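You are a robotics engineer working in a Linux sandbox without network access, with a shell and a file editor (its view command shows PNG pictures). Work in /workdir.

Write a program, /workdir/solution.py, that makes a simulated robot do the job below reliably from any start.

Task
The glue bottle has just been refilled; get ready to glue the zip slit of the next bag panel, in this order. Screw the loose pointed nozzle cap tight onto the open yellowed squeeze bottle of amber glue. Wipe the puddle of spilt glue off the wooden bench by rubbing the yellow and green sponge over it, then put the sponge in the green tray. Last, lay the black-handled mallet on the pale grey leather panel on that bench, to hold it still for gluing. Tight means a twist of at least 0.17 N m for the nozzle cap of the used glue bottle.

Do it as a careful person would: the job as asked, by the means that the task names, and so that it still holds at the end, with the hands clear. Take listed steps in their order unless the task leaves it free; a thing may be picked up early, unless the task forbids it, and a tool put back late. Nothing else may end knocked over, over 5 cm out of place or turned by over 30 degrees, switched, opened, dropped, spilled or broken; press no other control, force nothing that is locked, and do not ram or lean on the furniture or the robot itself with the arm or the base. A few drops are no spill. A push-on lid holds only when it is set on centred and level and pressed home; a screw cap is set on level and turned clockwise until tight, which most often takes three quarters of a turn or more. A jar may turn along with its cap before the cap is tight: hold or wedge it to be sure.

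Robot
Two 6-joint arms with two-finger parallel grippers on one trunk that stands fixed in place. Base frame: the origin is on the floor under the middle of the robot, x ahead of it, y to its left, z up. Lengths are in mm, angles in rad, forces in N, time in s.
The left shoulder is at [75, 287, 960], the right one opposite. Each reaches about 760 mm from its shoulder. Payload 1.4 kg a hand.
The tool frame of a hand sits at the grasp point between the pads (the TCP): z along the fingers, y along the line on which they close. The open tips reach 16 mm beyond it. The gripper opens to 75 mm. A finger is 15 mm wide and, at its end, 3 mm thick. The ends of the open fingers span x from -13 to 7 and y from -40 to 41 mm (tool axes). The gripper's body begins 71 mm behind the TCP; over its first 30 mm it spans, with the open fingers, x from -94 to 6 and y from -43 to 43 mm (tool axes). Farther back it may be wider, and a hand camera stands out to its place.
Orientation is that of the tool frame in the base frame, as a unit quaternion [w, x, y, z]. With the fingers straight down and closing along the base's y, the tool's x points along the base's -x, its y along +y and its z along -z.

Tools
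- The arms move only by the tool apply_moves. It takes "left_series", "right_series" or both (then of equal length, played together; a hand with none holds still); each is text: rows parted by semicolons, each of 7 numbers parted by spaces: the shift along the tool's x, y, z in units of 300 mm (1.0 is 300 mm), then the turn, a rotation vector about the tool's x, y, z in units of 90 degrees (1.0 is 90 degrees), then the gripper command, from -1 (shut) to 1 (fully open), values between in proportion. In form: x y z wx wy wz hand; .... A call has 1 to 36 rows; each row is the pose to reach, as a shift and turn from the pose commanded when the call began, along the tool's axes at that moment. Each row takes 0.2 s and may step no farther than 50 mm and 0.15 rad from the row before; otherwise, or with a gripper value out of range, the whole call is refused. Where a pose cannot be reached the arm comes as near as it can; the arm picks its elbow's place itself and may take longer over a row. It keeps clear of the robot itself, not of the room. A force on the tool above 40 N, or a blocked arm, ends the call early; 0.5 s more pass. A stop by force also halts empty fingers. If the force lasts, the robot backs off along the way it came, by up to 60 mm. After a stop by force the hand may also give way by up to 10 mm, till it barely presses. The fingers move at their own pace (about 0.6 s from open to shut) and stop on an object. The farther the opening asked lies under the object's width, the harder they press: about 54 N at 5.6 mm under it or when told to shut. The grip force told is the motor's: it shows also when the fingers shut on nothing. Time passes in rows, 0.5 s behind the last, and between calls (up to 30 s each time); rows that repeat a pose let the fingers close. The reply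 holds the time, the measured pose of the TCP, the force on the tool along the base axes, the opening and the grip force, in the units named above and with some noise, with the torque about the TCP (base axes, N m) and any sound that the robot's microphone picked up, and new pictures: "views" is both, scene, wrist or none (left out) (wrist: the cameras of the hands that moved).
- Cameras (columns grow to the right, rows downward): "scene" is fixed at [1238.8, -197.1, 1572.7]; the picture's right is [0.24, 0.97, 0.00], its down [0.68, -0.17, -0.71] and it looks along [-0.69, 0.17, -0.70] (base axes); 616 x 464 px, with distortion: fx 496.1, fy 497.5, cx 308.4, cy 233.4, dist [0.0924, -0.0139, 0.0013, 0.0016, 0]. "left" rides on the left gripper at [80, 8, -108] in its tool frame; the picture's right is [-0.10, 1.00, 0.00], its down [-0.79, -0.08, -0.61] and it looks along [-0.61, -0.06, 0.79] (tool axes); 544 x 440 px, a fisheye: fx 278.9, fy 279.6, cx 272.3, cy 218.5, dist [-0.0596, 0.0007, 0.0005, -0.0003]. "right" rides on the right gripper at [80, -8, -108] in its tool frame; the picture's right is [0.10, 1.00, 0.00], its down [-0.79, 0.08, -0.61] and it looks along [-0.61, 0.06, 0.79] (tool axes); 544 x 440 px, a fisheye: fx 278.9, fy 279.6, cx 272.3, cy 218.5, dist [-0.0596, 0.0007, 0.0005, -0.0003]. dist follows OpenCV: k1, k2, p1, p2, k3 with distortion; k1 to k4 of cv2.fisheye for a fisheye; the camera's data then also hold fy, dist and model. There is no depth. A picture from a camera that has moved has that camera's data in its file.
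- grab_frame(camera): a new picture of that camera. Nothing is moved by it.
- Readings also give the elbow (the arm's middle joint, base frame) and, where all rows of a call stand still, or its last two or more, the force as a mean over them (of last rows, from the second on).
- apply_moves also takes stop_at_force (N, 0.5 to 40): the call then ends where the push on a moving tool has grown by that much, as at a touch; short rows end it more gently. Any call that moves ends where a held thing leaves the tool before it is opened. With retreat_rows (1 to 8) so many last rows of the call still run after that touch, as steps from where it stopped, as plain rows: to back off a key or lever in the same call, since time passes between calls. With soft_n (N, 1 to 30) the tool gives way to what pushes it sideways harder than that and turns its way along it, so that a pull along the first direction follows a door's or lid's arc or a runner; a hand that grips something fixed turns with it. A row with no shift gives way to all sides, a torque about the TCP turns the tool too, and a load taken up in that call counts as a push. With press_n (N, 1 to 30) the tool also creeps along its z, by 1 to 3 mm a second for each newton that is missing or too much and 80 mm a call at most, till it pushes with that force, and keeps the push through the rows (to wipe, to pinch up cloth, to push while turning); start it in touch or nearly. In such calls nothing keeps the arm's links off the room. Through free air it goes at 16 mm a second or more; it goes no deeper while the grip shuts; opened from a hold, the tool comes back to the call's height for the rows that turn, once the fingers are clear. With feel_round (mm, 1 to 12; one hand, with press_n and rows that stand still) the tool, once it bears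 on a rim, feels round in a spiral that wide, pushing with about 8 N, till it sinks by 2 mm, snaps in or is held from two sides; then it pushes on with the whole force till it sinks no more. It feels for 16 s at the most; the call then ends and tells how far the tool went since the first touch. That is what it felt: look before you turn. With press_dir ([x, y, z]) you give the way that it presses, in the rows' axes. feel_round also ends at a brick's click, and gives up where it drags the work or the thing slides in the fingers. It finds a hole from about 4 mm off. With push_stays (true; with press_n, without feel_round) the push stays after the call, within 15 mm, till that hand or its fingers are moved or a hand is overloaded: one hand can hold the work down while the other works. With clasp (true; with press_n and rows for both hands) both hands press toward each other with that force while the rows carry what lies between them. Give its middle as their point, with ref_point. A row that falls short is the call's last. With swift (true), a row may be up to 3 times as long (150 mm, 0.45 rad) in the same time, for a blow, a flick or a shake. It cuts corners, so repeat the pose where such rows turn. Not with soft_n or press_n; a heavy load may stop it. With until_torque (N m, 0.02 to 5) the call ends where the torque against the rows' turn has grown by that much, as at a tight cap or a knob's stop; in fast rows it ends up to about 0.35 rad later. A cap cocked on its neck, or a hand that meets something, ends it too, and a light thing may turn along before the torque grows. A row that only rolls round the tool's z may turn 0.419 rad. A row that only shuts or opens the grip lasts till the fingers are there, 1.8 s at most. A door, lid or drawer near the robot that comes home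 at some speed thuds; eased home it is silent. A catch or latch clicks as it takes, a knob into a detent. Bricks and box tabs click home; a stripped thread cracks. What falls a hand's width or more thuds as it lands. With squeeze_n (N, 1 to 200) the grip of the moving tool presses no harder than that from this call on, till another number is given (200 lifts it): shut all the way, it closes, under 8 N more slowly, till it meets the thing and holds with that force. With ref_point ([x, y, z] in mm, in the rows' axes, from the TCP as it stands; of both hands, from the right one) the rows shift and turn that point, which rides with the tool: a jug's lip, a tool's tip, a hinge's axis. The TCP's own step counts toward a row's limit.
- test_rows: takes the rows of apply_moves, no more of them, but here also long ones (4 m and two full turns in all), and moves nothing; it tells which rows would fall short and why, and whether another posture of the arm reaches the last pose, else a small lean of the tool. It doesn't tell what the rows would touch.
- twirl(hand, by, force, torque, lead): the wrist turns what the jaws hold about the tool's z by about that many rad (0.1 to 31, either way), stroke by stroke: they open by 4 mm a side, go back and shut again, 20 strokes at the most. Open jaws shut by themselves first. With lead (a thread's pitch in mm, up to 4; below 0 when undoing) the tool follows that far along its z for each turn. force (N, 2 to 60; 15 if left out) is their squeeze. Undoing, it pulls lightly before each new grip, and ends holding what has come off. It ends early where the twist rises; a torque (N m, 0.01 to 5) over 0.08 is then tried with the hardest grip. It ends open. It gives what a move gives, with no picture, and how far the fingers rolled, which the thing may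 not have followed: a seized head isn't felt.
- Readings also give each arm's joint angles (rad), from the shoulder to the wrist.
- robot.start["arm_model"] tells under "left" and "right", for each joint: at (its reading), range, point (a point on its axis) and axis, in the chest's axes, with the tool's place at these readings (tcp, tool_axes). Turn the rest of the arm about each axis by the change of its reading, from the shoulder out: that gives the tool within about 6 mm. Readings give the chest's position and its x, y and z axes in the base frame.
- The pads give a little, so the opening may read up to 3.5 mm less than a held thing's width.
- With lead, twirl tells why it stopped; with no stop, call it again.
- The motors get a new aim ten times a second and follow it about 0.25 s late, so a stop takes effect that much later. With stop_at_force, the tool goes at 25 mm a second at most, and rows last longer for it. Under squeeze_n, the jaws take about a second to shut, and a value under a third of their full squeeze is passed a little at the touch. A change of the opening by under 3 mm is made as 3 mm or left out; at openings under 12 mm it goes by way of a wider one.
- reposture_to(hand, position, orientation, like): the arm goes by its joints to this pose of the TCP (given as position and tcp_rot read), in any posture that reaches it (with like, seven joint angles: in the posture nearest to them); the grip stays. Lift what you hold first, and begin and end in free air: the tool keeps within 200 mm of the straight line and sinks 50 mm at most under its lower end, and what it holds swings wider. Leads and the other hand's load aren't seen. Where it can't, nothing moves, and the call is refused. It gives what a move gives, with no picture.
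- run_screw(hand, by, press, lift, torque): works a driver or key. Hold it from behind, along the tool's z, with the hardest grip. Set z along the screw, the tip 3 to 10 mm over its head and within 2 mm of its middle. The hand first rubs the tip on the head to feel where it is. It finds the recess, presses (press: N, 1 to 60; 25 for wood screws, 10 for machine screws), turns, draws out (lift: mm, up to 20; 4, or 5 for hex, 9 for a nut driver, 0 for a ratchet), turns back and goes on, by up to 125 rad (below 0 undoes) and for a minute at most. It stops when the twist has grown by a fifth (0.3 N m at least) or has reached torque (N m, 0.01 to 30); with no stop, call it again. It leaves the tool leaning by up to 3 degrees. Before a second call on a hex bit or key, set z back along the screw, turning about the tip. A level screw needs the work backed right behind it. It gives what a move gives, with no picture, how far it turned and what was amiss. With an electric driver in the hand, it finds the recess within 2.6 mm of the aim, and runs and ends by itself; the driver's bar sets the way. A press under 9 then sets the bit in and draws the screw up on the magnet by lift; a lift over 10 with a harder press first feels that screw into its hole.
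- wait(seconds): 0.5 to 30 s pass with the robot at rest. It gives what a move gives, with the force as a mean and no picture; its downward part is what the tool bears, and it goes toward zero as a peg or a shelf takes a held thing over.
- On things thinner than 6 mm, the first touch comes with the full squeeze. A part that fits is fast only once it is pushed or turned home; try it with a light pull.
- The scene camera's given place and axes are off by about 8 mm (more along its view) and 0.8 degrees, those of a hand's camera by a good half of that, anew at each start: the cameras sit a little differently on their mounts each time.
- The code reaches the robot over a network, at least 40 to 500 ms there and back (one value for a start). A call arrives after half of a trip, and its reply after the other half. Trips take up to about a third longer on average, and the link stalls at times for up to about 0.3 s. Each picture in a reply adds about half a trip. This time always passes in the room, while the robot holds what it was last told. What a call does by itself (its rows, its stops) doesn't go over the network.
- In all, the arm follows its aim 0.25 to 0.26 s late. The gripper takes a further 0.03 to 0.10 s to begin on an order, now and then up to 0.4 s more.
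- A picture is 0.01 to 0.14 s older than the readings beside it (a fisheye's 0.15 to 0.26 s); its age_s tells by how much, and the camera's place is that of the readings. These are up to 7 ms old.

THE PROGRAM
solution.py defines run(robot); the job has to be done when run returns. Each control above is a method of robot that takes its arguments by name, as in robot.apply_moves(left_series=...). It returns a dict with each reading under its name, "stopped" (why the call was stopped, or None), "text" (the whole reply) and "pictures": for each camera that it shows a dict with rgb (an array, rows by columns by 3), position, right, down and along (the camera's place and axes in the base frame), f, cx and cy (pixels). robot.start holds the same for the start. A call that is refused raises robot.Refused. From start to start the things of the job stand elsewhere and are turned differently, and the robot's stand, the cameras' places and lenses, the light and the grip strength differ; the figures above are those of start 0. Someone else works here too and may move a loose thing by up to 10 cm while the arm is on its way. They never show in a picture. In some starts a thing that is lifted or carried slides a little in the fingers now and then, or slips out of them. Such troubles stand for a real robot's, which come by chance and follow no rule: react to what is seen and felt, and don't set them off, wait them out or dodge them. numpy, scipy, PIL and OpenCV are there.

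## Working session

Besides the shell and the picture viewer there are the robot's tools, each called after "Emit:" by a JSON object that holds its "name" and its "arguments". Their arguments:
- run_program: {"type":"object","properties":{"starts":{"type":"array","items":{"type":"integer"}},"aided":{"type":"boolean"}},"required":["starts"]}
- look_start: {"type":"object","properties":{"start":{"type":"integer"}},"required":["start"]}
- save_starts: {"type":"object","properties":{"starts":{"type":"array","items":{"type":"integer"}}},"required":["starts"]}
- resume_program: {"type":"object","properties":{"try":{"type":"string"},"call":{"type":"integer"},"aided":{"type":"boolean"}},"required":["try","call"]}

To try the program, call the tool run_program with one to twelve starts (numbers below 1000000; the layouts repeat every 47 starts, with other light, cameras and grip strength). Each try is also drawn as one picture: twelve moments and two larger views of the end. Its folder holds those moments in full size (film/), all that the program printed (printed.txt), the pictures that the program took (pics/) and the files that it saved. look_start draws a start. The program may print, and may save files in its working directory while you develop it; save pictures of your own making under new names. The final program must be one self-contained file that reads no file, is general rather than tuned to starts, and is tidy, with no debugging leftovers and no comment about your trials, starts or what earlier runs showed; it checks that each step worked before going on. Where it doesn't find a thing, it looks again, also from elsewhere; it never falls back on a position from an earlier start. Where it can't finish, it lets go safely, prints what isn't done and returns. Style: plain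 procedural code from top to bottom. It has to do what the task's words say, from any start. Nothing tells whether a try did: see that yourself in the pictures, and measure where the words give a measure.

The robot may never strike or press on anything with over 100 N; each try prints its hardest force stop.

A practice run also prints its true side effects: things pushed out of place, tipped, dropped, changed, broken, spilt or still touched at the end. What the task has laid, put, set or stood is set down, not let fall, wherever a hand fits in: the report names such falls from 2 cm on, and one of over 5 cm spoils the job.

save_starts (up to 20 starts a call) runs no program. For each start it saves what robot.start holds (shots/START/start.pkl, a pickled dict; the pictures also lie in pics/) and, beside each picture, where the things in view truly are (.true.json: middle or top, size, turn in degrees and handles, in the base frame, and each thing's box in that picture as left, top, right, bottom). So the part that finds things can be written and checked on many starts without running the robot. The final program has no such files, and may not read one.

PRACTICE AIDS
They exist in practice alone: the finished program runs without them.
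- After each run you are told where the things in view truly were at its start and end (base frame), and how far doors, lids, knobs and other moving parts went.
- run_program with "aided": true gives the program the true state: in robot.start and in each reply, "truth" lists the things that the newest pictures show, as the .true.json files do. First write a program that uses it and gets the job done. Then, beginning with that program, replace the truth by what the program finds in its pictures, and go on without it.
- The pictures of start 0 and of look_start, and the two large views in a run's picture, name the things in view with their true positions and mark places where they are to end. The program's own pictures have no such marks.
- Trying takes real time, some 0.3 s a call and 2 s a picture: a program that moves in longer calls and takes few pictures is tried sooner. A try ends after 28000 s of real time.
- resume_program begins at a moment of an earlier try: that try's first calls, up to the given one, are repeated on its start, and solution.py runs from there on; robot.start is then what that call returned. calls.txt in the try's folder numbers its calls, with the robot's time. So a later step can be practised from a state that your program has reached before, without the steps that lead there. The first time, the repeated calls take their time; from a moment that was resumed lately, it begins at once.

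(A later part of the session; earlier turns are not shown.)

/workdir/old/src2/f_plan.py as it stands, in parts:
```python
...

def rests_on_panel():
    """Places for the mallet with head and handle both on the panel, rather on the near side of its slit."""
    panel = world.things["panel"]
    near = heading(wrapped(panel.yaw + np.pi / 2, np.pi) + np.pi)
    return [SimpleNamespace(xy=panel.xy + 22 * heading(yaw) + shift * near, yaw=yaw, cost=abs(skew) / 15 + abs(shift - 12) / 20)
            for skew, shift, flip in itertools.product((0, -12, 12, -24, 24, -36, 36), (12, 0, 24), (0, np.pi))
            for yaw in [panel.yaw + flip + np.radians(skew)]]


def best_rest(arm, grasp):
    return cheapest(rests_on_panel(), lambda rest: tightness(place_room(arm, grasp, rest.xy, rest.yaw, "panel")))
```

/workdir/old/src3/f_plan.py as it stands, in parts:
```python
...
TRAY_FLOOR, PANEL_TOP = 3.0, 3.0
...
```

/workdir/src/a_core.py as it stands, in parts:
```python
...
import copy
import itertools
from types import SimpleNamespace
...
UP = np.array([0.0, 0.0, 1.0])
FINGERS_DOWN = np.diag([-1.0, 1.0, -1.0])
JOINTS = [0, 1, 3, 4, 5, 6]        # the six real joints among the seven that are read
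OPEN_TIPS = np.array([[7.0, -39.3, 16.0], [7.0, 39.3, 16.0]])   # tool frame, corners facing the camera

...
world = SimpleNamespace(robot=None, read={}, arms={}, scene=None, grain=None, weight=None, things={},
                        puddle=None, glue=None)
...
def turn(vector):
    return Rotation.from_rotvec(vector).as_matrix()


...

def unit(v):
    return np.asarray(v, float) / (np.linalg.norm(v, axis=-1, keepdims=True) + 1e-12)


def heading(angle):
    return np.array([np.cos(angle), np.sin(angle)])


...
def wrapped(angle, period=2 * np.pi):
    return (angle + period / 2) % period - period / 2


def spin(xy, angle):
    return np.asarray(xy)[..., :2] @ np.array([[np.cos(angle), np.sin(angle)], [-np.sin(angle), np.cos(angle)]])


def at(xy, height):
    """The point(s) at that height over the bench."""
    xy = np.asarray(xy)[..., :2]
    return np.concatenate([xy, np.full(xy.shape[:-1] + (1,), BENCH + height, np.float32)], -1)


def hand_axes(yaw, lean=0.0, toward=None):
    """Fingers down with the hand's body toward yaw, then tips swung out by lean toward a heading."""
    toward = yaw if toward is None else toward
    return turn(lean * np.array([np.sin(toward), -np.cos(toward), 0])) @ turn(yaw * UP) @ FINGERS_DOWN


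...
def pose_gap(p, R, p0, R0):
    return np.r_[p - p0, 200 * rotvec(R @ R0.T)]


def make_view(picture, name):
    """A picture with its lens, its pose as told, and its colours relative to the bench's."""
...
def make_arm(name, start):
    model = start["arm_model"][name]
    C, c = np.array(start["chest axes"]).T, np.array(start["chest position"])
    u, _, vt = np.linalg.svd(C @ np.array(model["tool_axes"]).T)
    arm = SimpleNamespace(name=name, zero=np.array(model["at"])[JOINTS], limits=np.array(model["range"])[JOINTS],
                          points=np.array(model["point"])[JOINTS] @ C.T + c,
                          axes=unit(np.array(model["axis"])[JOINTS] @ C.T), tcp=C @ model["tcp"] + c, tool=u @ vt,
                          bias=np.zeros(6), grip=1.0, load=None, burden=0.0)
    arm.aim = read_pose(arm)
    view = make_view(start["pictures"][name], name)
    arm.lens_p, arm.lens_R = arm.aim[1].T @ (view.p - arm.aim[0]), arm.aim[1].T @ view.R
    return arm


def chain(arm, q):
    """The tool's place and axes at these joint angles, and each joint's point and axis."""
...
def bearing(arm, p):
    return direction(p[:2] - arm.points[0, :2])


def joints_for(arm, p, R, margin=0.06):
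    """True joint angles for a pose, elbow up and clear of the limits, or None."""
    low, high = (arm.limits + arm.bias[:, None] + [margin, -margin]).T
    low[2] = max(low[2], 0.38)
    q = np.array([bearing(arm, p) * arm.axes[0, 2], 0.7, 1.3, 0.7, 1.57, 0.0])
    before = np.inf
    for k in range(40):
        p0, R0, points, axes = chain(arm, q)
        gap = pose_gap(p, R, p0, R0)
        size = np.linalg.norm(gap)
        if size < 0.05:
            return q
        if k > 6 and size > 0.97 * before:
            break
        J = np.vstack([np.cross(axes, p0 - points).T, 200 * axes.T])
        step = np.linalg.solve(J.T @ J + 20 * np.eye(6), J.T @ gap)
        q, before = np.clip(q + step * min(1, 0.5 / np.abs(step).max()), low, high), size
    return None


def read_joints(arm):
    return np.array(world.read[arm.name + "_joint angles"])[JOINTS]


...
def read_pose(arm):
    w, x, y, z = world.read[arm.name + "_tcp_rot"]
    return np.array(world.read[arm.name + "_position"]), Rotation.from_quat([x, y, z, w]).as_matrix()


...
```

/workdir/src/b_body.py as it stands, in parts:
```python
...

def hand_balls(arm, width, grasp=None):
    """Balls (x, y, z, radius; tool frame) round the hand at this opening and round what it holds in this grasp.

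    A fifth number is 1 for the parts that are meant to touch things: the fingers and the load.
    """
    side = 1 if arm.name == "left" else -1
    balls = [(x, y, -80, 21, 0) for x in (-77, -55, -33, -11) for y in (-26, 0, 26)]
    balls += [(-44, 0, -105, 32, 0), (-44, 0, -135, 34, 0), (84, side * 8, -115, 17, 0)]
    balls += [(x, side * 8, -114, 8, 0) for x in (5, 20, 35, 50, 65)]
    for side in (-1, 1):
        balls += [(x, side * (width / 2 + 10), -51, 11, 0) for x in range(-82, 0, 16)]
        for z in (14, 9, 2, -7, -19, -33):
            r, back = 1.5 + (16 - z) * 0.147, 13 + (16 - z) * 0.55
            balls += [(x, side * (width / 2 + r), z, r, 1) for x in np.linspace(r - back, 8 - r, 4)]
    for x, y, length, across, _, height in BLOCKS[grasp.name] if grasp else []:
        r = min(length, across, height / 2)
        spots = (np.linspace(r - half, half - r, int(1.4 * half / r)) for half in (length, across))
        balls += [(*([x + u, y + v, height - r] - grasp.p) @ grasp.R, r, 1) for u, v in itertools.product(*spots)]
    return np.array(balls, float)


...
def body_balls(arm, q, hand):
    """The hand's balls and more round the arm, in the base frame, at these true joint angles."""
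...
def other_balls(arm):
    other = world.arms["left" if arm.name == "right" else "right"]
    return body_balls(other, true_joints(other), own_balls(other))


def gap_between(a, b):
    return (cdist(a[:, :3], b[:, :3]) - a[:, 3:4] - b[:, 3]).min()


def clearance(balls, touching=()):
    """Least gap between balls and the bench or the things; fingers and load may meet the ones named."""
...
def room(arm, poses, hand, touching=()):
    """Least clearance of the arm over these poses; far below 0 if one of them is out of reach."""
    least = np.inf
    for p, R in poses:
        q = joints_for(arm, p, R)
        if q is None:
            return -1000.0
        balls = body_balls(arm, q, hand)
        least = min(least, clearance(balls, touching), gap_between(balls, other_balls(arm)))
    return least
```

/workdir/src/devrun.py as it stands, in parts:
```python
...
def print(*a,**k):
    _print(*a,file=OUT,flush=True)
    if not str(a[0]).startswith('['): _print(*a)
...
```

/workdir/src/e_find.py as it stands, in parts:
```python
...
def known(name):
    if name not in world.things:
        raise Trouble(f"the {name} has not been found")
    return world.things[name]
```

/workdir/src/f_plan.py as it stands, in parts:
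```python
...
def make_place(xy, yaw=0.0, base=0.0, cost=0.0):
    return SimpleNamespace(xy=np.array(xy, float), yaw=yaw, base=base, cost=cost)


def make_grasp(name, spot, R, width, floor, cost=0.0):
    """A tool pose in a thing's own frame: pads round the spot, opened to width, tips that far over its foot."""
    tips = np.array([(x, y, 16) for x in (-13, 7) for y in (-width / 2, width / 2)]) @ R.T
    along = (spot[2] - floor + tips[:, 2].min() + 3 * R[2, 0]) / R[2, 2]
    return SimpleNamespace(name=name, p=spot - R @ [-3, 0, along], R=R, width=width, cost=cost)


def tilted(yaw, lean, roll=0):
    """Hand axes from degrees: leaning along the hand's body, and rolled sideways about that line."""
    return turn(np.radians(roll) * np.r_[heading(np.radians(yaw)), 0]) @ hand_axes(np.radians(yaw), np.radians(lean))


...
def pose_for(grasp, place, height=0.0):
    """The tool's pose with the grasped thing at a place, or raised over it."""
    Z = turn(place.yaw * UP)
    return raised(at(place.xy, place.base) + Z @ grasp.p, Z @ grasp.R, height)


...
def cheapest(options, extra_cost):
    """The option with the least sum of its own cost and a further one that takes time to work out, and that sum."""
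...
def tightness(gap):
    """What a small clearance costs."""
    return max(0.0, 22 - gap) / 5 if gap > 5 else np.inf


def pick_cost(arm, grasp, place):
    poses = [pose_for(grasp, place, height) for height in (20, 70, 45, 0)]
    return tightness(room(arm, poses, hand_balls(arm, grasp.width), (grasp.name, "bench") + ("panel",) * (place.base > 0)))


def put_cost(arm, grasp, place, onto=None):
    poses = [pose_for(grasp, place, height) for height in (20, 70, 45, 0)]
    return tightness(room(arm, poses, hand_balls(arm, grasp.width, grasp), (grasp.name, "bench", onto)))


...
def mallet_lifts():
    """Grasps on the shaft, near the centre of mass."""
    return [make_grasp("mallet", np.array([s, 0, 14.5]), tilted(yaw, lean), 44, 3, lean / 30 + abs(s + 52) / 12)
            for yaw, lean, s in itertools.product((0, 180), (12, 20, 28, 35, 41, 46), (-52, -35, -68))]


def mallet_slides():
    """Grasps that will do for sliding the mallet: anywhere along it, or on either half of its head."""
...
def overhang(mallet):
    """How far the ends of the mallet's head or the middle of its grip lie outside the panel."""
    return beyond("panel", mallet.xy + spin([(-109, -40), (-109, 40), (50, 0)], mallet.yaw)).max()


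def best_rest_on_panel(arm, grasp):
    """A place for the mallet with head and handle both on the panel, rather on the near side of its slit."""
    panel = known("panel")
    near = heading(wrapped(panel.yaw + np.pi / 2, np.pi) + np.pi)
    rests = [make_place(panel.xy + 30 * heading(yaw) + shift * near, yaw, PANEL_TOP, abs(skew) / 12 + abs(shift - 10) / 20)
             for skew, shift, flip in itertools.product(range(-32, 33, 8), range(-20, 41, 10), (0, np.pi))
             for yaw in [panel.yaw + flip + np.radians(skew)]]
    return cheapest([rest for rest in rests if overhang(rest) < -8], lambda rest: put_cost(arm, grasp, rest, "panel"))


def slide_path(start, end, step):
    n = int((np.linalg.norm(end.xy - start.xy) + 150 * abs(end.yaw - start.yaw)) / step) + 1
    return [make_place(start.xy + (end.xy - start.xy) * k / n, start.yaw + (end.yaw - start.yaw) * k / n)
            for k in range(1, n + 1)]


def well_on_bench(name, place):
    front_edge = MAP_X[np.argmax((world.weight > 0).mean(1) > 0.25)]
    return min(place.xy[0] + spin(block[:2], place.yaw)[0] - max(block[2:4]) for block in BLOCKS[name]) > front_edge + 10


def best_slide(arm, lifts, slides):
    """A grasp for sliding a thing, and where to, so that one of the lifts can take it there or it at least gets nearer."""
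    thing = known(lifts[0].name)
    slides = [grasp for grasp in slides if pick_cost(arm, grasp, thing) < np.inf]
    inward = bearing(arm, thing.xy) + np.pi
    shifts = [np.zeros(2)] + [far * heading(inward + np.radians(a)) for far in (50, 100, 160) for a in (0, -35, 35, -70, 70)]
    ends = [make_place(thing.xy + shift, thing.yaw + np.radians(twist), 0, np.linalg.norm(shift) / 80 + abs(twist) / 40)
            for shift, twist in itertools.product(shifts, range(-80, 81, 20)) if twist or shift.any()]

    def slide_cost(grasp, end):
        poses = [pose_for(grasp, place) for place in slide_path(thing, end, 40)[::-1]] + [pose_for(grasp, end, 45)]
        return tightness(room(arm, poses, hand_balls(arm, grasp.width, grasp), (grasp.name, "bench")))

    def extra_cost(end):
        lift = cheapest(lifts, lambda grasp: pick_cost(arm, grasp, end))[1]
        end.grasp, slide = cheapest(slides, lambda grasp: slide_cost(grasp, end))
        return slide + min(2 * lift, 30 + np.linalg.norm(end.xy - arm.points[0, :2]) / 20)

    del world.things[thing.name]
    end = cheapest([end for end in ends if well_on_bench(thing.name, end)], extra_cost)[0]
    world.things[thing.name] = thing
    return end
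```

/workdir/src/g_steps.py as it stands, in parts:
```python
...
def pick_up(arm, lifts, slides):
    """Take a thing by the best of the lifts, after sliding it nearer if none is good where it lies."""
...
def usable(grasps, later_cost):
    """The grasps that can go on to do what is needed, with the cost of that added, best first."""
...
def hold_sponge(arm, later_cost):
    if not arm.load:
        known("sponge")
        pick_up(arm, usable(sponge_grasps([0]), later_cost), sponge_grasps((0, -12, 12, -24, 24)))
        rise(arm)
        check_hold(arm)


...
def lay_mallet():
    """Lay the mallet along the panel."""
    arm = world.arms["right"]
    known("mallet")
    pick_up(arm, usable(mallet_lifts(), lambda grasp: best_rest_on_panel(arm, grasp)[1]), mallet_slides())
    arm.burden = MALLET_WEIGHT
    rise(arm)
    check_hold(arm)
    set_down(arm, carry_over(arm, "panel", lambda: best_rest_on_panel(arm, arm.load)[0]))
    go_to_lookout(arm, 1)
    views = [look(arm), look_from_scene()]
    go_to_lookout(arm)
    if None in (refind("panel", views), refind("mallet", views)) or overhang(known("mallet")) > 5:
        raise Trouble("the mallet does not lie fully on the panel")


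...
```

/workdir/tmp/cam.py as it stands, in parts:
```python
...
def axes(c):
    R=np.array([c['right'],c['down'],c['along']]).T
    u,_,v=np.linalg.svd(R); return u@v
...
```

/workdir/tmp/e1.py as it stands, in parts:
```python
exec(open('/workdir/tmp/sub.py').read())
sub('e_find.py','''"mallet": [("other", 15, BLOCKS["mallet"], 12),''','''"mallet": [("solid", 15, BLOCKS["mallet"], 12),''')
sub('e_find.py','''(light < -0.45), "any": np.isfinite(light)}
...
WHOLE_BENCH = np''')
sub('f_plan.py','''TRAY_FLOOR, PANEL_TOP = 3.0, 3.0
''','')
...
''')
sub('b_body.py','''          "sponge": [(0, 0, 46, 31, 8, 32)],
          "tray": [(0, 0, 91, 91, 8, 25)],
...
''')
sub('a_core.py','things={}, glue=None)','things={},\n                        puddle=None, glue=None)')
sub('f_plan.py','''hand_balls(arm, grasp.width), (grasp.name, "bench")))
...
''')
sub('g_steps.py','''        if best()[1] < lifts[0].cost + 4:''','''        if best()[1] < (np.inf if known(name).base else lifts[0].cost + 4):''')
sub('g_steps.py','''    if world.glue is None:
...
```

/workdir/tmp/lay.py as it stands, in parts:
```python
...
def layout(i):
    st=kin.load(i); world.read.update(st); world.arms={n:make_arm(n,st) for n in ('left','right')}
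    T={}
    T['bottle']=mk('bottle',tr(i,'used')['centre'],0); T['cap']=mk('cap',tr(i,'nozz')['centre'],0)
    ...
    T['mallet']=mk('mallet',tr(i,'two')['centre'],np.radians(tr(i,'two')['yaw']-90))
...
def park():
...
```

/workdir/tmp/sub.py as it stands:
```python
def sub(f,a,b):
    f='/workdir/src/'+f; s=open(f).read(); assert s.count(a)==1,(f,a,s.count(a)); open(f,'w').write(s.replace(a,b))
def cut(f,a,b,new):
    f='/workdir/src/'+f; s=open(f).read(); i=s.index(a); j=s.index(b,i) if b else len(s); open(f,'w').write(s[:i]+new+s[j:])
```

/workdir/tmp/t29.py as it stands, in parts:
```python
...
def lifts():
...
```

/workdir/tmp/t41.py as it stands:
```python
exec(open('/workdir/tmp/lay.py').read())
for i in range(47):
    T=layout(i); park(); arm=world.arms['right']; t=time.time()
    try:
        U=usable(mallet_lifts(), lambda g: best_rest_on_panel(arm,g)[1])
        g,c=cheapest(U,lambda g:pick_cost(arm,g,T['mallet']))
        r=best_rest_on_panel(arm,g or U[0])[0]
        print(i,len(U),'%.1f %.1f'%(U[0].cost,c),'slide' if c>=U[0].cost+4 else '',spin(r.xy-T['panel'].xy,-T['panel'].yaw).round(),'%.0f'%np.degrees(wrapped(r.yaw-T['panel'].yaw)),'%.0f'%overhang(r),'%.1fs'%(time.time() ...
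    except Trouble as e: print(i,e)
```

```bash
cd /workdir && cat > tmp/t42.py <<'E'
exec(open('/workdir/tmp/lay.py').read())
for i in (0,2,4,6,10,27,28,40,46):
    T=layout(i); park(); arm=world.arms['right']; t=time.time(); panel=T['panel']
    print(i,panel.xy,np.linalg.norm(panel.xy-arm.points[0,:2]).round(),np.linalg.norm(panel.xy-world.arms['left'].points[0,:2]).round())
    near = heading(wrapped(panel.yaw + np.pi / 2, np.pi) + np.pi)
    for lean,s in ((46,-52),(46,-68),(50,-52),(50,-68),(53,-68),(50,-78)):
      for gy in (0,180):
        g=make_grasp("mallet", np.array([s, 0, 14.5]), tilted(gy, lean), 44, 3)
        R=[]
        for skew,shift,flip,al in itertools.product(range(-32, 33, 8), range(-20, 41, 10), (0, np.pi),(20,30,40)):
            yaw=panel.yaw+flip+np.radians(skew); r=make_place(panel.xy+al*heading(yaw)+shift*near,yaw,3); r.cost=overhang(r); r.d=(skew,shift,round(flip),al); R.append(r)
        R=[r for r in R if r.cost<15]
        r,c=cheapest(R,lambda r:0 if put_cost(arm,g,r,'panel')<np.inf else np.inf)
        if r: print('   ',lean,s,gy,r.d,'%.0f'%c,'%.1f'%put_cost(arm,g,r,'panel'))
E
python tmp/t42.py
```

```text
0 [700.  14.] 713.0 701.0
    53 -68 0 (-8, 10, 0, 20) -10 3.1
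    50 -78 0 (-8, 10, 0, 20) -10 1.9
2 [700.  14.] 713.0 701.0
    46 -68 0 (-32, -10, 0, 20) -1 0.0
    50 -52 0 (-32, -10, 0, 20) -1 1.6
    50 -68 0 (-24, -10, 0, 30) -13 1.6
    53 -68 0 (-24, -20, 0, 30) -19 3.1
    50 -78 0 (-24, -20, 0, 30) -19 1.6
4 [700. -36.] 693.0 723.0
    46 -52 0 (-32, -10, 0, 20) -1 0.0
    46 -68 0 (-24, -10, 0, 30) -13 0.0
    50 -52 0 (-24, -10, 0, 30) -13 1.6
    50 -52 180 (-16, 40, 3, 40) -7 1.6
    50 -68 0 (-16, -10, 0, 30) -20 1.6
    53 -68 0 (-16, -10, 0, 40) -20 3.1
    53 -68 180 (-16, 40, 3, 40) -7 3.1
    50 -78 0 (-16, -10, 0, 40) -20 1.6
6 [700.  14.] 713.0 701.0
    46 -68 0 (-32, -10, 0, 20) -1 0.6
    50 -52 0 (-32, -10, 0, 20) -1 1.6
    50 -68 0 (-24, -10, 0, 30) -13 1.6
    53 -68 0 (-24, -20, 0, 30) -19 3.1
    50 -78 0 (-24, -20, 0, 30) -19 1.6
10 [700.  14.] 713.0 701.0
    46 -68 0 (-32, -10, 0, 20) -1 0.0
    50 -52 0 (-32, -10, 0, 20) -1 1.6
    50 -68 0 (-24, -10, 0, 30) -13 1.6
    53 -68 0 (-24, -20, 0, 30) -19 3.1
    50 -78 0 (-24, -20, 0, 30) -19 2.7
27 [700.  14.] 713.0 701.0
    46 -68 0 (-32, -10, 0, 20) -1 0.0
    50 -52 0 (-32, -10, 0, 20) -1 1.6
    50 -68 0 (-24, -10, 0, 30) -13 2.3
    53 -68 0 (-24, -10, 0, 40) -17 3.1
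    50 -78 0 (-24, -10, 0, 40) -17 2.3
28 [700. -36.] 692.0 723.0
    46 -52 0 (-8, 30, 0, 20) 10 2.4
    46 -68 0 (-16, 0, 0, 20) -9 2.1
    50 -52 0 (-16, 0, 0, 20) -9 2.1
    50 -68 0 (-16, -10, 0, 30) -20 1.6
    53 -68 0 (-16, -10, 0, 40) -20 3.1
    50 -78 0 (-16, -10, 0, 40) -20 1.6
40 [700.  14.] 713.0 701.0
    46 -68 0 (-32, -10, 0, 20) -1 3.2
    50 -52 0 (-32, -10, 0, 20) -1 2.8
    50 -68 0 (-24, -10, 0, 30) -13 1.8
    53 -68 0 (-24, -20, 0, 30) -19 3.1
    50 -78 0 (-24, -20, 0, 30) -19 1.6
46 [700. -36.] 692.0 723.0
    46 -52 0 (-16, 10, 0, 20) 1 1.8
    46 -68 0 (-24, -20, 0, 20) -9 2.2
    50 -52 0 (-24, -10, 0, 30) -13 3.3
    50 -68 0 (-16, -10, 0, 30) -20 1.6
    53 -68 0 (-16, -10, 0, 40) -20 3.1
    50 -78 0 (-16, -10, 0, 40) -20 1.6
```

```bash
cd /workdir && cat > tmp/t43.py <<'E'
exec(open('/workdir/tmp/lay.py').read())
for i in (0,1):
    T=layout(i); arm=world.arms['right']
    p,R,pts,ax=chain(arm,np.array([0,0.7,1.3,0.7,1.57,0]))
    print(p,R,pts,ax,arm.limits,sep='\n'); print((pts-p)@R)
    print([np.linalg.norm(np.diff(chain(arm,np.array([0,0.7,e,0.7,1.57,0]))[2][[1,3]],axis=0)) for e in (0,0.2,0.38,0.6)])
E
python tmp/t43.py
```

```text
[ 560.59 -299.95  878.73]
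[[-0.9  -0.    0.43]
 [ 0.    1.    0.  ]
 [-0.43  0.   -0.9 ]]
[[  59.84 -300.01  919.3 ]
 [  79.89 -299.98  960.2 ]
 [ 249.95 -300.08 1162.15]
 [ 497.66 -300.13 1114.75]
 [ 564.97 -300.1  1064.75]
 [ 544.39 -300.04 1015.94]]
[[ 0.    0.    1.  ]
 [ 0.    1.    0.  ]
 [ 0.    1.    0.  ]
 [ 0.    1.   -0.  ]
 [-0.9   0.   -0.43]
 [ 0.43  0.   -0.9 ]]
[[-2.58  3.02]
 [-1.54  2.06]
 [ 0.03  3.05]
 [-1.54  1.54]
 [ 0.03  3.11]
 [-2.06  2.06]]
[[ 435.36   -0.02 -250.72]
 [ 399.74    0.04 -279.13]
 [ 159.68    0.07 -389.01]
 [ -43.99   -0.03 -240.27]
 [ -83.48   -0.03 -166.3 ]
 [ -44.     -0.   -130.97]]
[np.float64(512.5087080835448), np.float64(516.1158740309845), np.float64(514.9554905333416), np.float64(507.8832454190797)]
[ 560.65 -300.15  878.52]
[[-0.9  -0.    0.43]
 [ 0.    1.    0.  ]
 [-0.43  0.   -0.9 ]]
[[  59.94 -300.11  919.2 ]
 [  79.95 -300.1   960.1 ]
 [ 250.05 -300.13 1162.01]
 [ 497.74 -300.15 1114.62]
 [ 565.09 -300.18 1064.62]
 [ 544.47 -300.21 1015.79]]
[[ 0.    0.    1.  ]
 [ 0.    1.    0.  ]
 [ 0.    1.   -0.  ]
 [ 0.    1.   -0.  ]
 [-0.9   0.   -0.43]
 [ 0.43  0.   -0.9 ]]
[[-2.58  3.02]
 [-1.54  2.06]
 [ 0.03  3.05]
 [-1.54  1.54]
 [ 0.03  3.11]
 [-2.06  2.06]]
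[[ 435.32    0.13 -250.73]
 [ 399.76    0.16 -279.16]
 [ 159.69    0.24 -389.02]
 [ -44.01    0.17 -240.35]
 [ -83.53    0.09 -166.36]
 [ -44.02    0.03 -131.02]]
[np.float64(512.4756269562979), np.float64(516.0901513764492), np.float64(514.9366151248053), np.float64(507.87294407219514)]
```

```bash
cd /workdir && cat > tmp/e2.py <<'E'
exec(open('/workdir/tmp/sub.py').read())
cut('a_core.py','def joints_for','def read_joints','''def joints_for(arm, p, R, margin=0.06):
    """True joint angles for a pose, elbow up and clear of the limits, or None."""
    wrist = p + R @ arm.wrist
    yaw = bearing(arm, wrist)
    M = arm.middle_axes.T @ np.vstack([spin(R[:2].T, -yaw).T, R[2]])
    pitch, swing, roll = np.arctan2(M[0, 2], M[2, 2]), np.arcsin(np.clip(-M[1, 2], -1, 1)), np.arctan2(M[1, 0], M[1, 1])
    shoulder, upper, fore, last = arm.links
    span = np.linalg.norm((wrist - arm.points[0])[:2]) - 1j * wrist[2] - shoulder - last * np.exp(1j * pitch)
    cosine = (abs(span) ** 2 - abs(upper) ** 2 - abs(fore) ** 2) / (2 * abs(upper * fore))
    if abs(cosine) > 1:
        return None
    elbow = np.arccos(cosine) - np.angle(fore / upper)
    lift = np.angle(span / (upper + fore * np.exp(1j * elbow)))
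    q = MIDDLE + [yaw, lift, elbow, wrapped(pitch - lift - elbow), swing, roll]
    inside = (q > arm.limits[:, 0] + arm.bias + margin) & (q < arm.limits[:, 1] + arm.bias - margin)
    return q if inside.all() and q[2] > 0.38 else None


''')
sub('a_core.py','''    arm.aim = read_pose(arm)
    view = make_view(start''','''    p, arm.middle_axes, points, axes = chain(arm, MIDDLE)
    wrist = points[5] + axes[5] * ((points[4] - points[5]) @ axes[5])
    arm.wrist = (wrist - p) @ arm.middle_axes
    arm.links = np.diff([x - points[0, 0] - 1j * z for x, _, z in (*points[1:4], wrist)], prepend=0)   # in the arm's plane
    arm.aim = read_pose(arm)
    view = make_view(start''')
sub('a_core.py','''OPEN_TIPS =''','''MIDDLE = np.array([0, 0.7, 1.3, 0.7, np.pi / 2, 0])    # their angles with the arm and hand straight ahead
OPEN_TIPS =''')
sub('b_body.py','''    least = np.inf
    for p, R in poses:
        q = joints_for(arm, p, R)
        if q is None:
            return -1000.0
        balls = body_balls(arm, q, hand)
        least = min(least, clearance(balls, touching), gap_between(balls, other_balls(arm)))
    return least
''','''    postures = list(itertools.takewhile(lambda q: q is not None, (joints_for(arm, *pose) for pose in poses)))
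    if len(postures) < len(poses):
        return -1000.0
    balls = np.vstack([body_balls(arm, q, hand) for q in postures])
    return min(clearance(balls, touching), gap_between(balls, other_balls(arm)))
''')
E
python tmp/e2.py; cat > tmp/t44.py <<'E'
exec(open('/workdir/tmp/lay.py').read())
new=joints_for
s=open('/workdir/old/src3/a_core.py').read(); exec(s[s.index('def joints_for'):s.index('def read_joints')]); old=joints_for
rng=np.random.default_rng(0)
for i in (0,5,11,30):
  layout(i)
  for arm in world.arms.values():
    arm.bias=rng.normal(0,0.03,6); E=[];dis=0;n=0;t=[0,0]
    for k in range(400):
        p=at(rng.uniform([300,-500],[750,500]),rng.uniform(10,250)); R=hand_axes(bearing(arm,p)+rng.uniform(-2.2,2.2),rng.uniform(-0.3,1.3),bearing(arm,p)+rng.uniform(-.5,.5))
        t0=time.time(); a=new(arm,p,R); t1=time.time(); b=old(arm,p,R); t[0]+=t1-t0; t[1]+=time.time()-t1
        if (a is None)!=(b is None): dis+=1 if a is None else 100
        if a is not None: E.append(pose_gap(*chain(arm,a)[:2],p,R))
    print(i,arm.name,len(E),dis,np.abs(E).max(0),np.round(t,2))
E
python tmp/t44.py
```

```text
0 left 181 1 [   0.15 1333.39    0.02  588.41    0.12  600.86] [0.02 0.4 ]
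0 right 173 0 [0.07 0.07 0.02 0.02 0.01 0.01] [0.02 0.4 ]
5 left 168 0 [   0.16 1266.77    0.03  566.97    0.17  615.92] [0.02 0.42]
5 right 176 0 [0.06 0.07 0.02 0.02 0.02 0.02] [0.02 0.4 ]
11 left 177 102 [   0.15 1225.95    0.04  566.25    0.15  618.81] [0.02 0.41]
11 right 153 0 [0.04 0.04 0.01 0.01 0.01 0.02] [0.02 0.39]
30 left 195 1 [   0.18 1294.36    0.13  574.89    0.15  579.52] [0.02 0.4 ]
30 right 179 0 [0.11 0.12 0.01 0.01 0.01 0.01] [0.02 0.4 ]
```

```bash
cd /workdir && cat > tmp/e3.py <<'E'
exec(open('/workdir/tmp/sub.py').read())
sub('a_core.py','''q = MIDDLE + [yaw, lift, elbow, wrapped(pitch - lift - elbow), swing, roll]''','''q = MIDDLE + arm.senses * [yaw, lift, elbow, wrapped(pitch - lift - elbow), swing, roll]''')
sub('a_core.py','''    arm.wrist = (wrist - p) @ arm.middle_axes
''','''    arm.wrist = (wrist - p) @ arm.middle_axes
    arm.senses = np.sign(np.r_[axes[0, 2], axes[1:4, 1], axes[4] @ arm.middle_axes[:, 0], axes[5] @ arm.middle_axes[:, 2]])
''')
sub('f_plan.py','''itertools.product((0, 180), (12, 20, 28, 35, 41, 46), (-52, -35, -68))]''','''itertools.product((0, 180), (12, 20, 28, 35, 41, 46, 50, 53), (-52, -35, -68))]''')
cut('f_plan.py','''    rests = [make_place(panel.xy + 30''','def slide_path','''    rests = []
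    for skew, along, shift, flip in itertools.product(range(-32, 33, 8), (20, 30, 40), range(-20, 41, 10), (0, np.pi)):
        yaw = panel.yaw + flip + np.radians(skew)
        rest = make_place(panel.xy + along * heading(yaw) + shift * near, yaw, PANEL_TOP)
        if overhang(rest) < 2:
            rest.cost = abs(skew) / 16 + abs(shift - 10) / 20 + abs(along - 30) / 30 + max(0, overhang(rest) + 16) / 4
            rests.append(rest)
    return cheapest(rests, lambda rest: put_cost(arm, grasp, rest, "panel"))


''')
sub('g_steps.py','overhang(known("mallet")) > 5','overhang(known("mallet")) > 12')
E
python tmp/e3.py; python tmp/t44.py; python tmp/t41.py
```

```text
0 left 182 0 [0.1  0.1  0.01 0.01 0.01 0.01] [0.02 0.37]
0 right 173 0 [0.07 0.07 0.02 0.02 0.01 0.01] [0.02 0.37]
5 left 168 0 [0.07 0.09 0.02 0.02 0.02 0.01] [0.02 0.38]
5 right 176 0 [0.06 0.07 0.02 0.02 0.02 0.02] [0.02 0.37]
11 left 178 0 [0.09 0.1  0.02 0.01 0.01 0.01] [0.02 0.37]
11 right 153 0 [0.04 0.04 0.01 0.01 0.01 0.02] [0.01 0.38]
30 left 195 1 [0.07 0.05 0.05 0.01 0.02 0.01] [0.02 0.36]
30 right 179 0 [0.11 0.12 0.01 0.01 0.01 0.01] [0.02 0.37]
0 1 8.6 inf slide [20.  7.] -8 -10 4.3s
1 29 1.2 1.4  [30. 10.] 0 -22 3.3s
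2 7 7.7 inf slide [ 27. -22.] -24 -13 4.3s
3 25 1.5 3.3  [30. 10.] 0 -22 3.6s
4 14 6.0 7.8  [ 27. -22.] -24 -13 4.3s
5 19 1.9 inf slide [20. 10.] 0 -18 4.0s
6 7 7.7 inf slide [ 27. -22.] -24 -13 4.6s
7 20 1.9 3.7  [20. 10.] 0 -18 4.1s
8 25 1.5 inf slide [30. 10.] 0 -22 4.1s
9 18 1.9 inf slide [20. 10.] 0 -18 4.3s
10 7 7.7 inf slide [ 27. -22.] -24 -13 4.7s
11 19 1.9 3.7  [20. 10.] 0 -18 3.9s
12 25 1.5 3.3  [30. 10.] 0 -22 3.7s
13 20 1.9 inf slide [20. 10.] 0 -18 4.0s
14 14 3.9 inf slide [20.  7.] -8 -10 4.4s
15 25 1.5 inf slide [30. 10.] 0 -22 3.6s
16 33 0.9 0.9  [30. 10.] 0 -22 3.4s
17 25 1.4 2.5  [30. 10.] 0 -22 3.7s
18 21 2.4 7.7 slide [-37.  26.] 156 -17 3.8s
19 33 0.9 0.9  [30. 10.] 0 -22 3.4s
20 25 1.5 3.3  [30. 10.] 0 -22 3.6s
21 14 3.9 5.7  [20.  7.] -8 -10 4.3s
22 13 1.9 inf slide [20. 10.] 0 -18 4.9s
23 14 4.2 inf slide [20.  7.] -8 -10 4.4s
24 33 0.9 0.9  [30. 10.] 0 -22 3.2s
25 20 1.9 3.7  [20. 10.] 0 -18 3.9s
26 14 3.9 6.9  [20.  7.] -8 -10 4.2s
27 7 8.5 inf slide [ 27. -22.] -24 -13 4.6s
28 7 6.6 inf slide [ 29. -18.] -16 -20 4.9s
29 14 3.9 7.3  [20. 10.] 0 -18 4.4s
30 29 1.2 1.4  [30. 10.] 0 -22 3.7s
31 20 1.9 inf slide [20. 10.] 0 -18 3.7s
32 14 3.9 5.7  [20.  7.] -8 -10 4.1s
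33 21 2.4 inf slide [20. 10.] 0 -18 3.8s
34 20 1.9 3.7  [20. 10.] 0 -18 4.0s
35 29 1.2 inf slide [30. 10.] 0 -22 3.7s
36 25 1.4 4.8  [20. 10.] 0 -18 3.8s
37 17 1.9 inf slide [20. 10.] 0 -18 4.2s
38 20 1.9 7.8 slide [-37.  26.] 156 -17 4.2s
39 29 1.2 2.7  [-38.  21.] 164 -20 3.6s
40 7 8.0 inf slide [ 27. -22.] -24 -13 4.8s
41 29 1.2 2.7  [-38.  21.] 164 -20 3.6s
42 29 1.2 1.4  [30. 10.] 0 -22 3.5s
43 14 3.9 5.7  [20.  7.] -8 -10 4.3s
44 29 1.2 1.4  [30. 10.] 0 -22 3.7s
45 29 1.2 1.4  [30. 10.] 0 -22 3.6s
46 10 6.4 inf slide [19. -6.] -16 -9 4.9s
```

```bash
cd /workdir && cat > tmp/e4.py <<'E'
exec(open('/workdir/tmp/sub.py').read())
cut('f_plan.py','def best_rest_on_panel','def slide_path','''def rests_on_panel():
    """Places for the mallet on the panel: best along it, with head and handle on it, on the near side of its slit."""
    panel = known("panel")
    near = heading(wrapped(panel.yaw + np.pi / 2, np.pi) + np.pi)
    rests = []
    for skew, along, shift, flip in itertools.product(range(-32, 33, 8), (10, 20, 30, 40), range(-20, 41, 10), (0, np.pi)):
        yaw = panel.yaw + flip + np.radians(skew)
        rest = make_place(panel.xy + along * heading(yaw) + shift * near, yaw, PANEL_TOP)
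        rest.cost = abs(skew) / 16 + abs(shift - 10) / 20 + abs(along - 30) / 30 + max(0, overhang(rest) + 16) / 4
        rests.append(rest)
    return [rest for rest in rests if overhang(rest) < 20]


def best_rest(arm, grasp, rests):
    return cheapest(rests, lambda rest: put_cost(arm, grasp, rest, "panel"))


''')
sub('g_steps.py','''    known("mallet")
    pick_up(arm, usable(mallet_lifts(), lambda grasp: best_rest_on_panel(arm, grasp)[1]), mallet_slides())''','''    rests = rests_on_panel()
    pick_up(arm, usable(mallet_lifts(), lambda grasp: best_rest(arm, grasp, rests)[1]), mallet_slides())''')
sub('g_steps.py','best_rest_on_panel(arm, arm.load)[0]','best_rest(arm, arm.load, rests_on_panel())[0]')
sub('g_steps.py','''        known("sponge")
''','')
sub('a_core.py','''def unit(v):''','''def about_up(angle):
    return np.array([[np.cos(angle), -np.sin(angle), 0], [np.sin(angle), np.cos(angle), 0], [0, 0, 1]])


def unit(v):''')
sub('a_core.py','turn(yaw * UP) @ FINGERS_DOWN','about_up(yaw) @ FINGERS_DOWN')
sub('a_core.py','np.vstack([spin(R[:2].T, -yaw).T, R[2]])','about_up(-yaw) @ R')
sub('e_find.py','turn(yaw * UP)','about_up(yaw)')
sub('f_plan.py','turn(place.yaw * UP)','about_up(place.yaw)')
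sub('f_plan.py','''def pick_cost(arm, grasp, place):
    poses = [pose_for(grasp, place, height) for height in (20, 70, 45, 0)]
    return tightness(room(arm, poses, hand_balls(arm, grasp.width), (grasp.name, "bench") + ("panel",) * (place.base > 0)))


def put_cost(arm, grasp, place, onto=None):
    poses = [pose_for(grasp, place, height) for height in (20, 70, 45, 0)]
    return tightness(room(arm, poses, hand_balls(arm, grasp.width, grasp), (grasp.name, "bench", onto)))
''','''def descent_cost(arm, grasp, place, load, onto):
    if joints_for(arm, *pose_for(grasp, place, 20)) is None:
        return np.inf
    poses = [pose_for(grasp, place, height) for height in (70, 45, 20, 0)]
    return tightness(room(arm, poses, hand_balls(arm, grasp.width, load), (grasp.name, "bench", onto)))


def pick_cost(arm, grasp, place):
    return descent_cost(arm, grasp, place, None, "panel" if place.base else None)


def put_cost(arm, grasp, place, onto):
    return descent_cost(arm, grasp, place, grasp, onto)
''')
E
python tmp/e4.py; cat > tmp/t41.py <<'E'
exec(open('/workdir/tmp/lay.py').read())
for i in (0,1,2,4,5,6,10,14,18,22,27,28,40,46):
    T=layout(i); park(); arm=world.arms['right']; t=time.time()
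    try:
        rests=rests_on_panel()
        U=usable(mallet_lifts(), lambda g: best_rest(arm,g,rests)[1]); t1=time.time()-t; n=0
        while n<3:
            g,c=cheapest(U,lambda g:pick_cost(arm,g,T['mallet']))
            if c<U[0].cost+4: break
            e=best_slide(arm,U,mallet_slides()); n+=1
            print('    slide',T['mallet'].xy,np.degrees(T['mallet'].yaw),'->',e.xy.round(),np.degrees(e.yaw).round(),e.grasp.p.round())
            T['mallet'].xy,T['mallet'].yaw=e.xy,e.yaw
        r=best_rest(arm,g or U[0],rests)[0]
        print(i,len(U),'%.1f %.1f'%(U[0].cost,c),g.p.round(),'lean %.0f'%np.degrees(np.arccos(-g.R[2,2])),spin(r.xy-T['panel'].xy,-T['panel'].yaw).round(),'%.0f'%np.degrees(wrapped(r.yaw-T['panel'].yaw)),'%.0f'%overhang(r),'%.1fs %.1fs'%(t1,time.time()-t),flush=True)
    except Trouble as e: print(i,e)
E
python tmp/t41.py; sh build.sh dev
```

```text
Traceback (most recent call last):
  File "/workdir/tmp/t41.py", line 10, in <module>
    e=best_slide(arm,U,mallet_slides()); n+=1
  File "/workdir/src/f_plan.py", line 234, in best_slide
    end = cheapest([end for end in ends if well_on_bench(thing.name, end)], extra_cost)[0]
                                           ~~~~~~~~~~~~~^^^^^^^^^^^^^^^^^
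  File "/workdir/src/f_plan.py", line 211, in well_on_bench
    front_edge = MAP_X[np.argmax((world.weight > 0).mean(1) > 0.25)]
                                  ^^^^^^^^^^^^^^^^
TypeError: '>' not supported between instances of 'NoneType' and 'int'
```

```bash
cd /workdir && echo "world.weight=(MAP_XY[...,0]>330)*1.0" >> tmp/lay.py; python tmp/t41.py
```

```text
    slide [ 715. -285.] -250.00000000000003 -> [ 683. -380.] -310.0 [-109.   33.   19.]
0 3 8.6 11.6 [-78.   0.  19.] lean 50 [10.  9.] -8 -3 1.3s 1.8s
1 29 1.2 1.4 [-60.   0.  20.] lean 35 [30. 10.] 0 -22 1.5s 1.5s
    slide [ 798. -305.] 27.0 -> [ 798. -305.] 7.0 [-87.   3.  25.]
2 9 7.7 10.1 [-78.   0.  19.] lean 50 [ 27. -22.] -24 -13 1.0s 2.6s
4 14 6.0 7.8 [-77.   0.  19.] lean 46 [ 27. -22.] -24 -13 1.0s 1.0s
    slide [ 675. -235.] 83.0 -> [ 675. -235.] 63.0 [-109.   31.   20.]
5 20 1.9 3.7 [-61.   0.  19.] lean 46 [20. 10.] 0 -18 1.1s 3.1s
    slide [ 624. -309.] -116.00000000000001 -> [ 584. -280.] -36.0 [87. -3. 26.]
6 9 7.7 10.1 [-78.   0.  19.] lean 50 [ 27. -22.] -24 -13 1.0s 11.7s
    slide [ 828. -248.] 21.0 -> [ 778. -251.] 21.0 [-89.   3.  24.]
10 9 7.7 10.1 [-78.   0.  19.] lean 50 [ 27. -22.] -24 -13 1.0s 1.9s
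    slide [ 618. -212.] -219.00000000000003 -> [ 546. -281.] -279.0 [-37.  -0.  20.]
14 15 3.9 5.7 [-61.   0.  19.] lean 46 [20.  7.] -8 -10 1.0s 6.5s
    slide [ 579. -247.] -246.00000000000003 -> [ 567. -295.] -286.0 [-39.  -0.  20.]
18 21 2.4 4.2 [-61.   0.  19.] lean 46 [30. -4.] -8 -21 1.2s 12.0s
    slide [ 660. -305.] -143.0 -> [ 660. -305.] -163.0 [-7. -0. 20.]
    slide [ 660. -305.] -163.0 -> [ 660. -305.] -143.0 [-7. -0. 20.]
    slide [ 660. -305.] -143.0 -> [ 660. -305.] -163.0 [-7. -0. 20.]Traceback (most recent call last):
  File "/workdir/tmp/t41.py", line 14, in <module>
    print(i,len(U),'%.1f %.1f'%(U[0].cost,c),g.p.round(),'lean %.0f'%np.degrees(np.arccos(-g.R[2,2])),spin(r.xy-T['panel'].xy,-T['panel'].yaw).round(),'%.0f'%np.degrees(wrapped(r.yaw-T['panel'].yaw)),'%.0f'%overhang(r),'%.1fs %.1fs'%(t1,time.time()-t),flush=True)
                                             ^^^
AttributeError: 'NoneType' object has no attribute 'p'
```

```bash
cd /workdir && cat > tmp/e5.py <<'E'
exec(open('/workdir/tmp/sub.py').read())
cut('f_plan.py','def best_slide',None,'''def best_slide(arm, lifts, slides):
    """A grasp for sliding a thing, and where to, so that one of the lifts can take it there or after a further slide."""
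    thing = known(lifts[0].name)
    slides = [grasp for grasp in slides if pick_cost(arm, grasp, thing) < np.inf]
    inward = bearing(arm, thing.xy) + np.pi
    shifts = [far * heading(inward + np.radians(a)) for far in (50, 100, 160) for a in (0, -35, 35, -70, 70)]
    shifts += [np.zeros(2)] + [60 * heading(inward + np.radians(a)) for a in (-110, 110, -150, 150)]
    ends = [make_place(thing.xy + shift, thing.yaw + np.radians(twist))
            for shift, twist in itertools.product(shifts, range(-180, 181, 20)) if twist or shift.any()]
    ends = [end for end in ends if well_on_bench(thing.name, end)]

    def effort(a, b):
        return np.linalg.norm(a.xy - b.xy) / 80 + abs(a.yaw - b.yaw) / 0.7

    def slide_cost(grasp, end):
        poses = [pose_for(grasp, place) for place in slide_path(thing, end, 40)[::-1]] + [pose_for(grasp, end, 45)]
        return tightness(room(arm, poses, hand_balls(arm, grasp.width, grasp), (grasp.name, "bench")))

    def extra_cost(end):
        end.grasp, cost = cheapest(slides, lambda grasp: slide_cost(grasp, end))
        return cost

    del world.things[thing.name]
    goals = [(end, cheapest(lifts, lambda grasp: pick_cost(arm, grasp, end))[1] - lifts[0].cost) for end in ends]
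    goals = [(goal, cost) for goal, cost in goals if cost < 8]
    for end in ends:
        further = [2 * cost + (0 if goal is end else 6 + 2 * effort(end, goal)) for goal, cost in goals]
        end.cost = effort(thing, end) + min(further, default=np.linalg.norm(end.xy - arm.points[0, :2]) / 20)
    end = cheapest(ends, extra_cost)[0]
    world.things[thing.name] = thing
    return end
''')
sub('b_body.py','''def hand_balls(arm, width, grasp=None):''','''@functools.cache
def bare_hand(side, width):
    balls = [(x, y, -80, 21, 0) for x in (-77, -55, -33, -11) for y in (-26, 0, 26)]
    balls += [(-44, 0, -105, 32, 0), (-44, 0, -135, 34, 0), (84, side * 8, -115, 17, 0)]
    balls += [(x, side * 8, -114, 8, 0) for x in (5, 20, 35, 50, 65)]
    for finger in (-1, 1):
        balls += [(x, finger * (width / 2 + 10), -51, 11, 0) for x in range(-82, 0, 16)]
        for z in (14, 9, 2, -7, -19, -33):
            r, back = 1.5 + (16 - z) * 0.147, 13 + (16 - z) * 0.55
            balls += [(x, finger * (width / 2 + r), z, r, 1) for x in np.linspace(r - back, 8 - r, 4)]
    return np.array(balls, float)


def hand_balls(arm, width, grasp=None):''')
cut('b_body.py','''    side = 1 if arm.name''','''    for x, y, length''','''    balls = [bare_hand(1 if arm.name == "left" else -1, round(width))]
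''')
sub('b_body.py','''for u, v in itertools.product(*spots)]
    return np.array(balls, float)''','''for u, v in itertools.product(*spots)]
    return np.vstack(balls)''')
sub('a_core.py','import itertools','import functools\nimport itertools')
E
python tmp/e5.py; sed -i 's/for i in (0,1,2[0-9,]*):/for i in range(47):/' tmp/t41.py; python tmp/t41.py
```

```text
    slide [ 715. -285.] -250.00000000000003 -> [ 683. -380.] -310.0 [-109.   33.   19.]
0 3 8.6 11.6 [-78.   0.  19.] lean 50 [10.  9.] -8 -3 1.2s 2.1s
1 29 1.2 1.4 [-60.   0.  20.] lean 35 [30. 10.] 0 -22 1.3s 1.3s
    slide [ 798. -305.] 27.0 -> [ 798. -305.] 7.0 [-87.   3.  25.]
2 9 7.7 10.1 [-78.   0.  19.] lean 50 [ 27. -22.] -24 -13 0.9s 2.2s
3 25 1.5 3.3 [-61.   0.  19.] lean 46 [30. 10.] 0 -22 1.1s 1.1s
4 14 6.0 7.8 [-77.   0.  19.] lean 46 [ 27. -22.] -24 -13 0.9s 1.0s
    slide [ 675. -235.] 83.0 -> [ 675. -235.] 63.0 [-109.   31.   20.]
5 20 1.9 3.7 [-61.   0.  19.] lean 46 [20. 10.] 0 -18 1.0s 3.5s
    slide [ 624. -309.] -116.00000000000001 -> [ 584. -280.] -36.0 [87. -3. 26.]
6 9 7.7 10.1 [-78.   0.  19.] lean 50 [ 27. -22.] -24 -13 1.0s 6.2s
7 21 1.9 3.7 [-61.   0.  19.] lean 46 [20. 10.] 0 -18 1.0s 1.0s
    slide [ 563. -487.] -108.0 -> [ 563. -487.] -88.0 [-109.  -29.   20.]
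8 25 1.5 3.3 [-61.   0.  19.] lean 46 [30. 10.] 0 -22 1.1s 3.3s
    slide [ 799. -340.] -47.0 -> [ 749. -337.] -27.0 [-109.  -33.   19.]
9 19 1.9 3.7 [-61.   0.  19.] lean 46 [20. 10.] 0 -18 1.0s 2.0s
    slide [ 828. -248.] 21.0 -> [ 778. -251.] 21.0 [-89.   3.  24.]
10 9 7.7 10.1 [-78.   0.  19.] lean 50 [ 27. -22.] -24 -13 0.9s 1.9s
11 20 1.9 3.7 [-61.   0.  19.] lean 46 [20. 10.] 0 -18 1.0s 1.0s
12 25 1.5 3.3 [-61.   0.  19.] lean 46 [30. 10.] 0 -22 1.1s 1.1s
    slide [ 647. -332.] -124.0 -> [ 562. -385.] -84.0 [-37.  -3.  26.]
13 21 1.9 3.7 [-61.   0.  19.] lean 46 [20. 10.] 0 -18 1.0s 4.2s
    slide [ 618. -212.] -219.00000000000003 -> [ 546. -281.] -279.0 [-37.  -0.  20.]
14 15 3.9 5.7 [-61.   0.  19.] lean 46 [20.  7.] -8 -10 0.9s 3.7s
    slide [ 680. -283.] -267.0 -> [ 680. -283.] -307.0 [-109.   32.   20.]
15 25 1.5 3.3 [-61.   0.  19.] lean 46 [30. 10.] 0 -22 1.1s 3.6s
16 33 0.9 0.9 [-59.   0.  20.] lean 28 [30. 10.] 0 -22 1.5s 1.5s
17 25 1.4 2.5 [-60.   0.  20.] lean 41 [30. 10.] 0 -22 1.2s 1.2s
    slide [ 579. -247.] -246.00000000000003 -> [ 567. -295.] -286.0 [-39.  -0.  20.]
18 21 2.4 4.2 [-61.   0.  19.] lean 46 [30. -4.] -8 -21 1.1s 4.5s
19 33 0.9 0.9 [-59.   0.  20.] lean 28 [30. 10.] 0 -22 1.4s 1.4s
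20 25 1.5 3.3 [-61.   0.  19.] lean 46 [30. 10.] 0 -22 1.0s 1.0s
21 15 3.9 5.7 [-61.   0.  19.] lean 46 [20.  7.] -8 -10 0.9s 0.9s
    slide [ 660. -305.] -143.0 -> [ 604. -455.] -103.0 [-35.  -3.  26.]
    slide [ 604.03 -454.89] -103.0 -> [ 604. -455.] -83.0 [-109.  -30.   20.]
22 13 1.9 3.7 [-61.   0.  19.] lean 46 [20. 10.] 0 -18 1.5s 11.2s
    slide [ 697. -235.] -22.0 -> [ 697. -235.] -2.0 [-23.   0.  20.]
23 14 4.2 6.0 [-61.   0.  19.] lean 46 [20.  7.] -8 -10 1.0s 3.1s
24 33 0.9 0.9 [-59.   0.  20.] lean 28 [30. 10.] 0 -22 1.3s 1.3s
25 21 1.9 3.7 [-61.   0.  19.] lean 46 [20. 10.] 0 -18 1.0s 1.0s
26 15 3.9 6.9 [-61.   0.  19.] lean 46 [20.  7.] -8 -10 0.9s 1.0s
    slide [ 649. -524.] -90.0 -> [ 649. -524.] -70.0 [-109.  -31.   20.]
27 11 8.5 10.9 [-78.   0.  19.] lean 50 [ 27. -22.] -24 -13 0.9s 3.1s
    slide [ 603. -505.] -102.0 -> [ 603. -505.] -82.0 [-109.  -30.   20.]
28 7 6.6 9.0 [-78.   0.  19.] lean 50 [ 29. -18.] -16 -20 1.3s 3.1s
29 15 3.9 7.3 [-78.   0.  19.] lean 50 [20. 10.] 0 -18 0.9s 0.9s
30 29 1.2 1.4 [-60.   0.  20.] lean 35 [30. 10.] 0 -22 1.4s 1.4s
    slide [ 620. -314.] -111.0 -> [ 602. -361.] -71.0 [-40.  -3.  25.]
31 21 1.9 3.7 [-61.   0.  19.] lean 46 [20. 10.] 0 -18 1.0s 4.3s
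32 15 3.9 5.7 [-61.   0.  19.] lean 46 [20.  7.] -8 -10 0.9s 0.9s
    slide [ 615. -320.] -95.0 -> [ 565. -318.] -75.0 [-109.  -30.   20.]
33 21 2.4 4.2 [-61.   0.  19.] lean 46 [20. 10.] 0 -18 0.9s 3.2s
34 21 1.9 3.7 [-61.   0.  19.] lean 46 [20. 10.] 0 -18 1.0s 1.0s
    slide [ 593. -279.] -258.0 -> [ 551. -252.] -278.0 [-109.   30.   20.]
35 29 1.2 1.4 [-60.   0.  20.] lean 35 [30. 10.] 0 -22 1.5s 4.5s
36 25 1.4 4.8 [-76.   0.  20.] lean 35 [20. 10.] 0 -18 1.2s 1.2s
    slide [ 533. -339.] -94.0 -> [ 549. -397.] -74.0 [-49.   0.  20.]
37 18 1.9 3.7 [-61.   0.  19.] lean 46 [20. 10.] 0 -18 1.1s 3.6s
    slide [ 653. -306.] -146.0 -> [ 653. -306.] -166.0 [-7. -0. 20.]
    slide [ 653. -306.] -166.0 -> [ 653. -306.] -186.0 [-37.  -0.  20.]
    slide [ 653. -306.] -186.0 -> [ 653. -306.] -206.0 [-37.  -0.  20.]
38 21 1.9 7.7 [-27.  -0.  20.] lean 41 [-37.  26.] 156 -17 1.0s 12.4s
39 29 1.2 2.7 [-44.  -0.  20.] lean 35 [-38.  21.] 164 -20 1.3s 1.3s
    slide [ 731. -274.] -29.000000000000004 -> [ 749. -217.] -29.0 [-109.  -32.   20.]
40 9 8.0 10.4 [-78.   0.  19.] lean 50 [ 27. -22.] -24 -13 0.9s 2.8s
41 29 1.2 2.7 [-44.  -0.  20.] lean 35 [-38.  21.] 164 -20 1.3s 1.4s
42 29 1.2 1.4 [-60.   0.  20.] lean 35 [30. 10.] 0 -22 1.3s 1.3s
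43 15 3.9 5.7 [-61.   0.  19.] lean 46 [20.  7.] -8 -10 0.9s 0.9s
44 29 1.2 1.4 [-60.   0.  20.] lean 35 [30. 10.] 0 -22 1.3s 1.3s
45 29 1.2 1.4 [-60.   0.  20.] lean 35 [30. 10.] 0 -22 1.2s 1.2s
    slide [ 668. -350.] 77.0 -> [ 618. -346.] 57.0 [-109.   31.   20.]
46 11 6.4 8.2 [-77.   0.  19.] lean 46 [19. -6.] -16 -9 1.1s 3.1s
```

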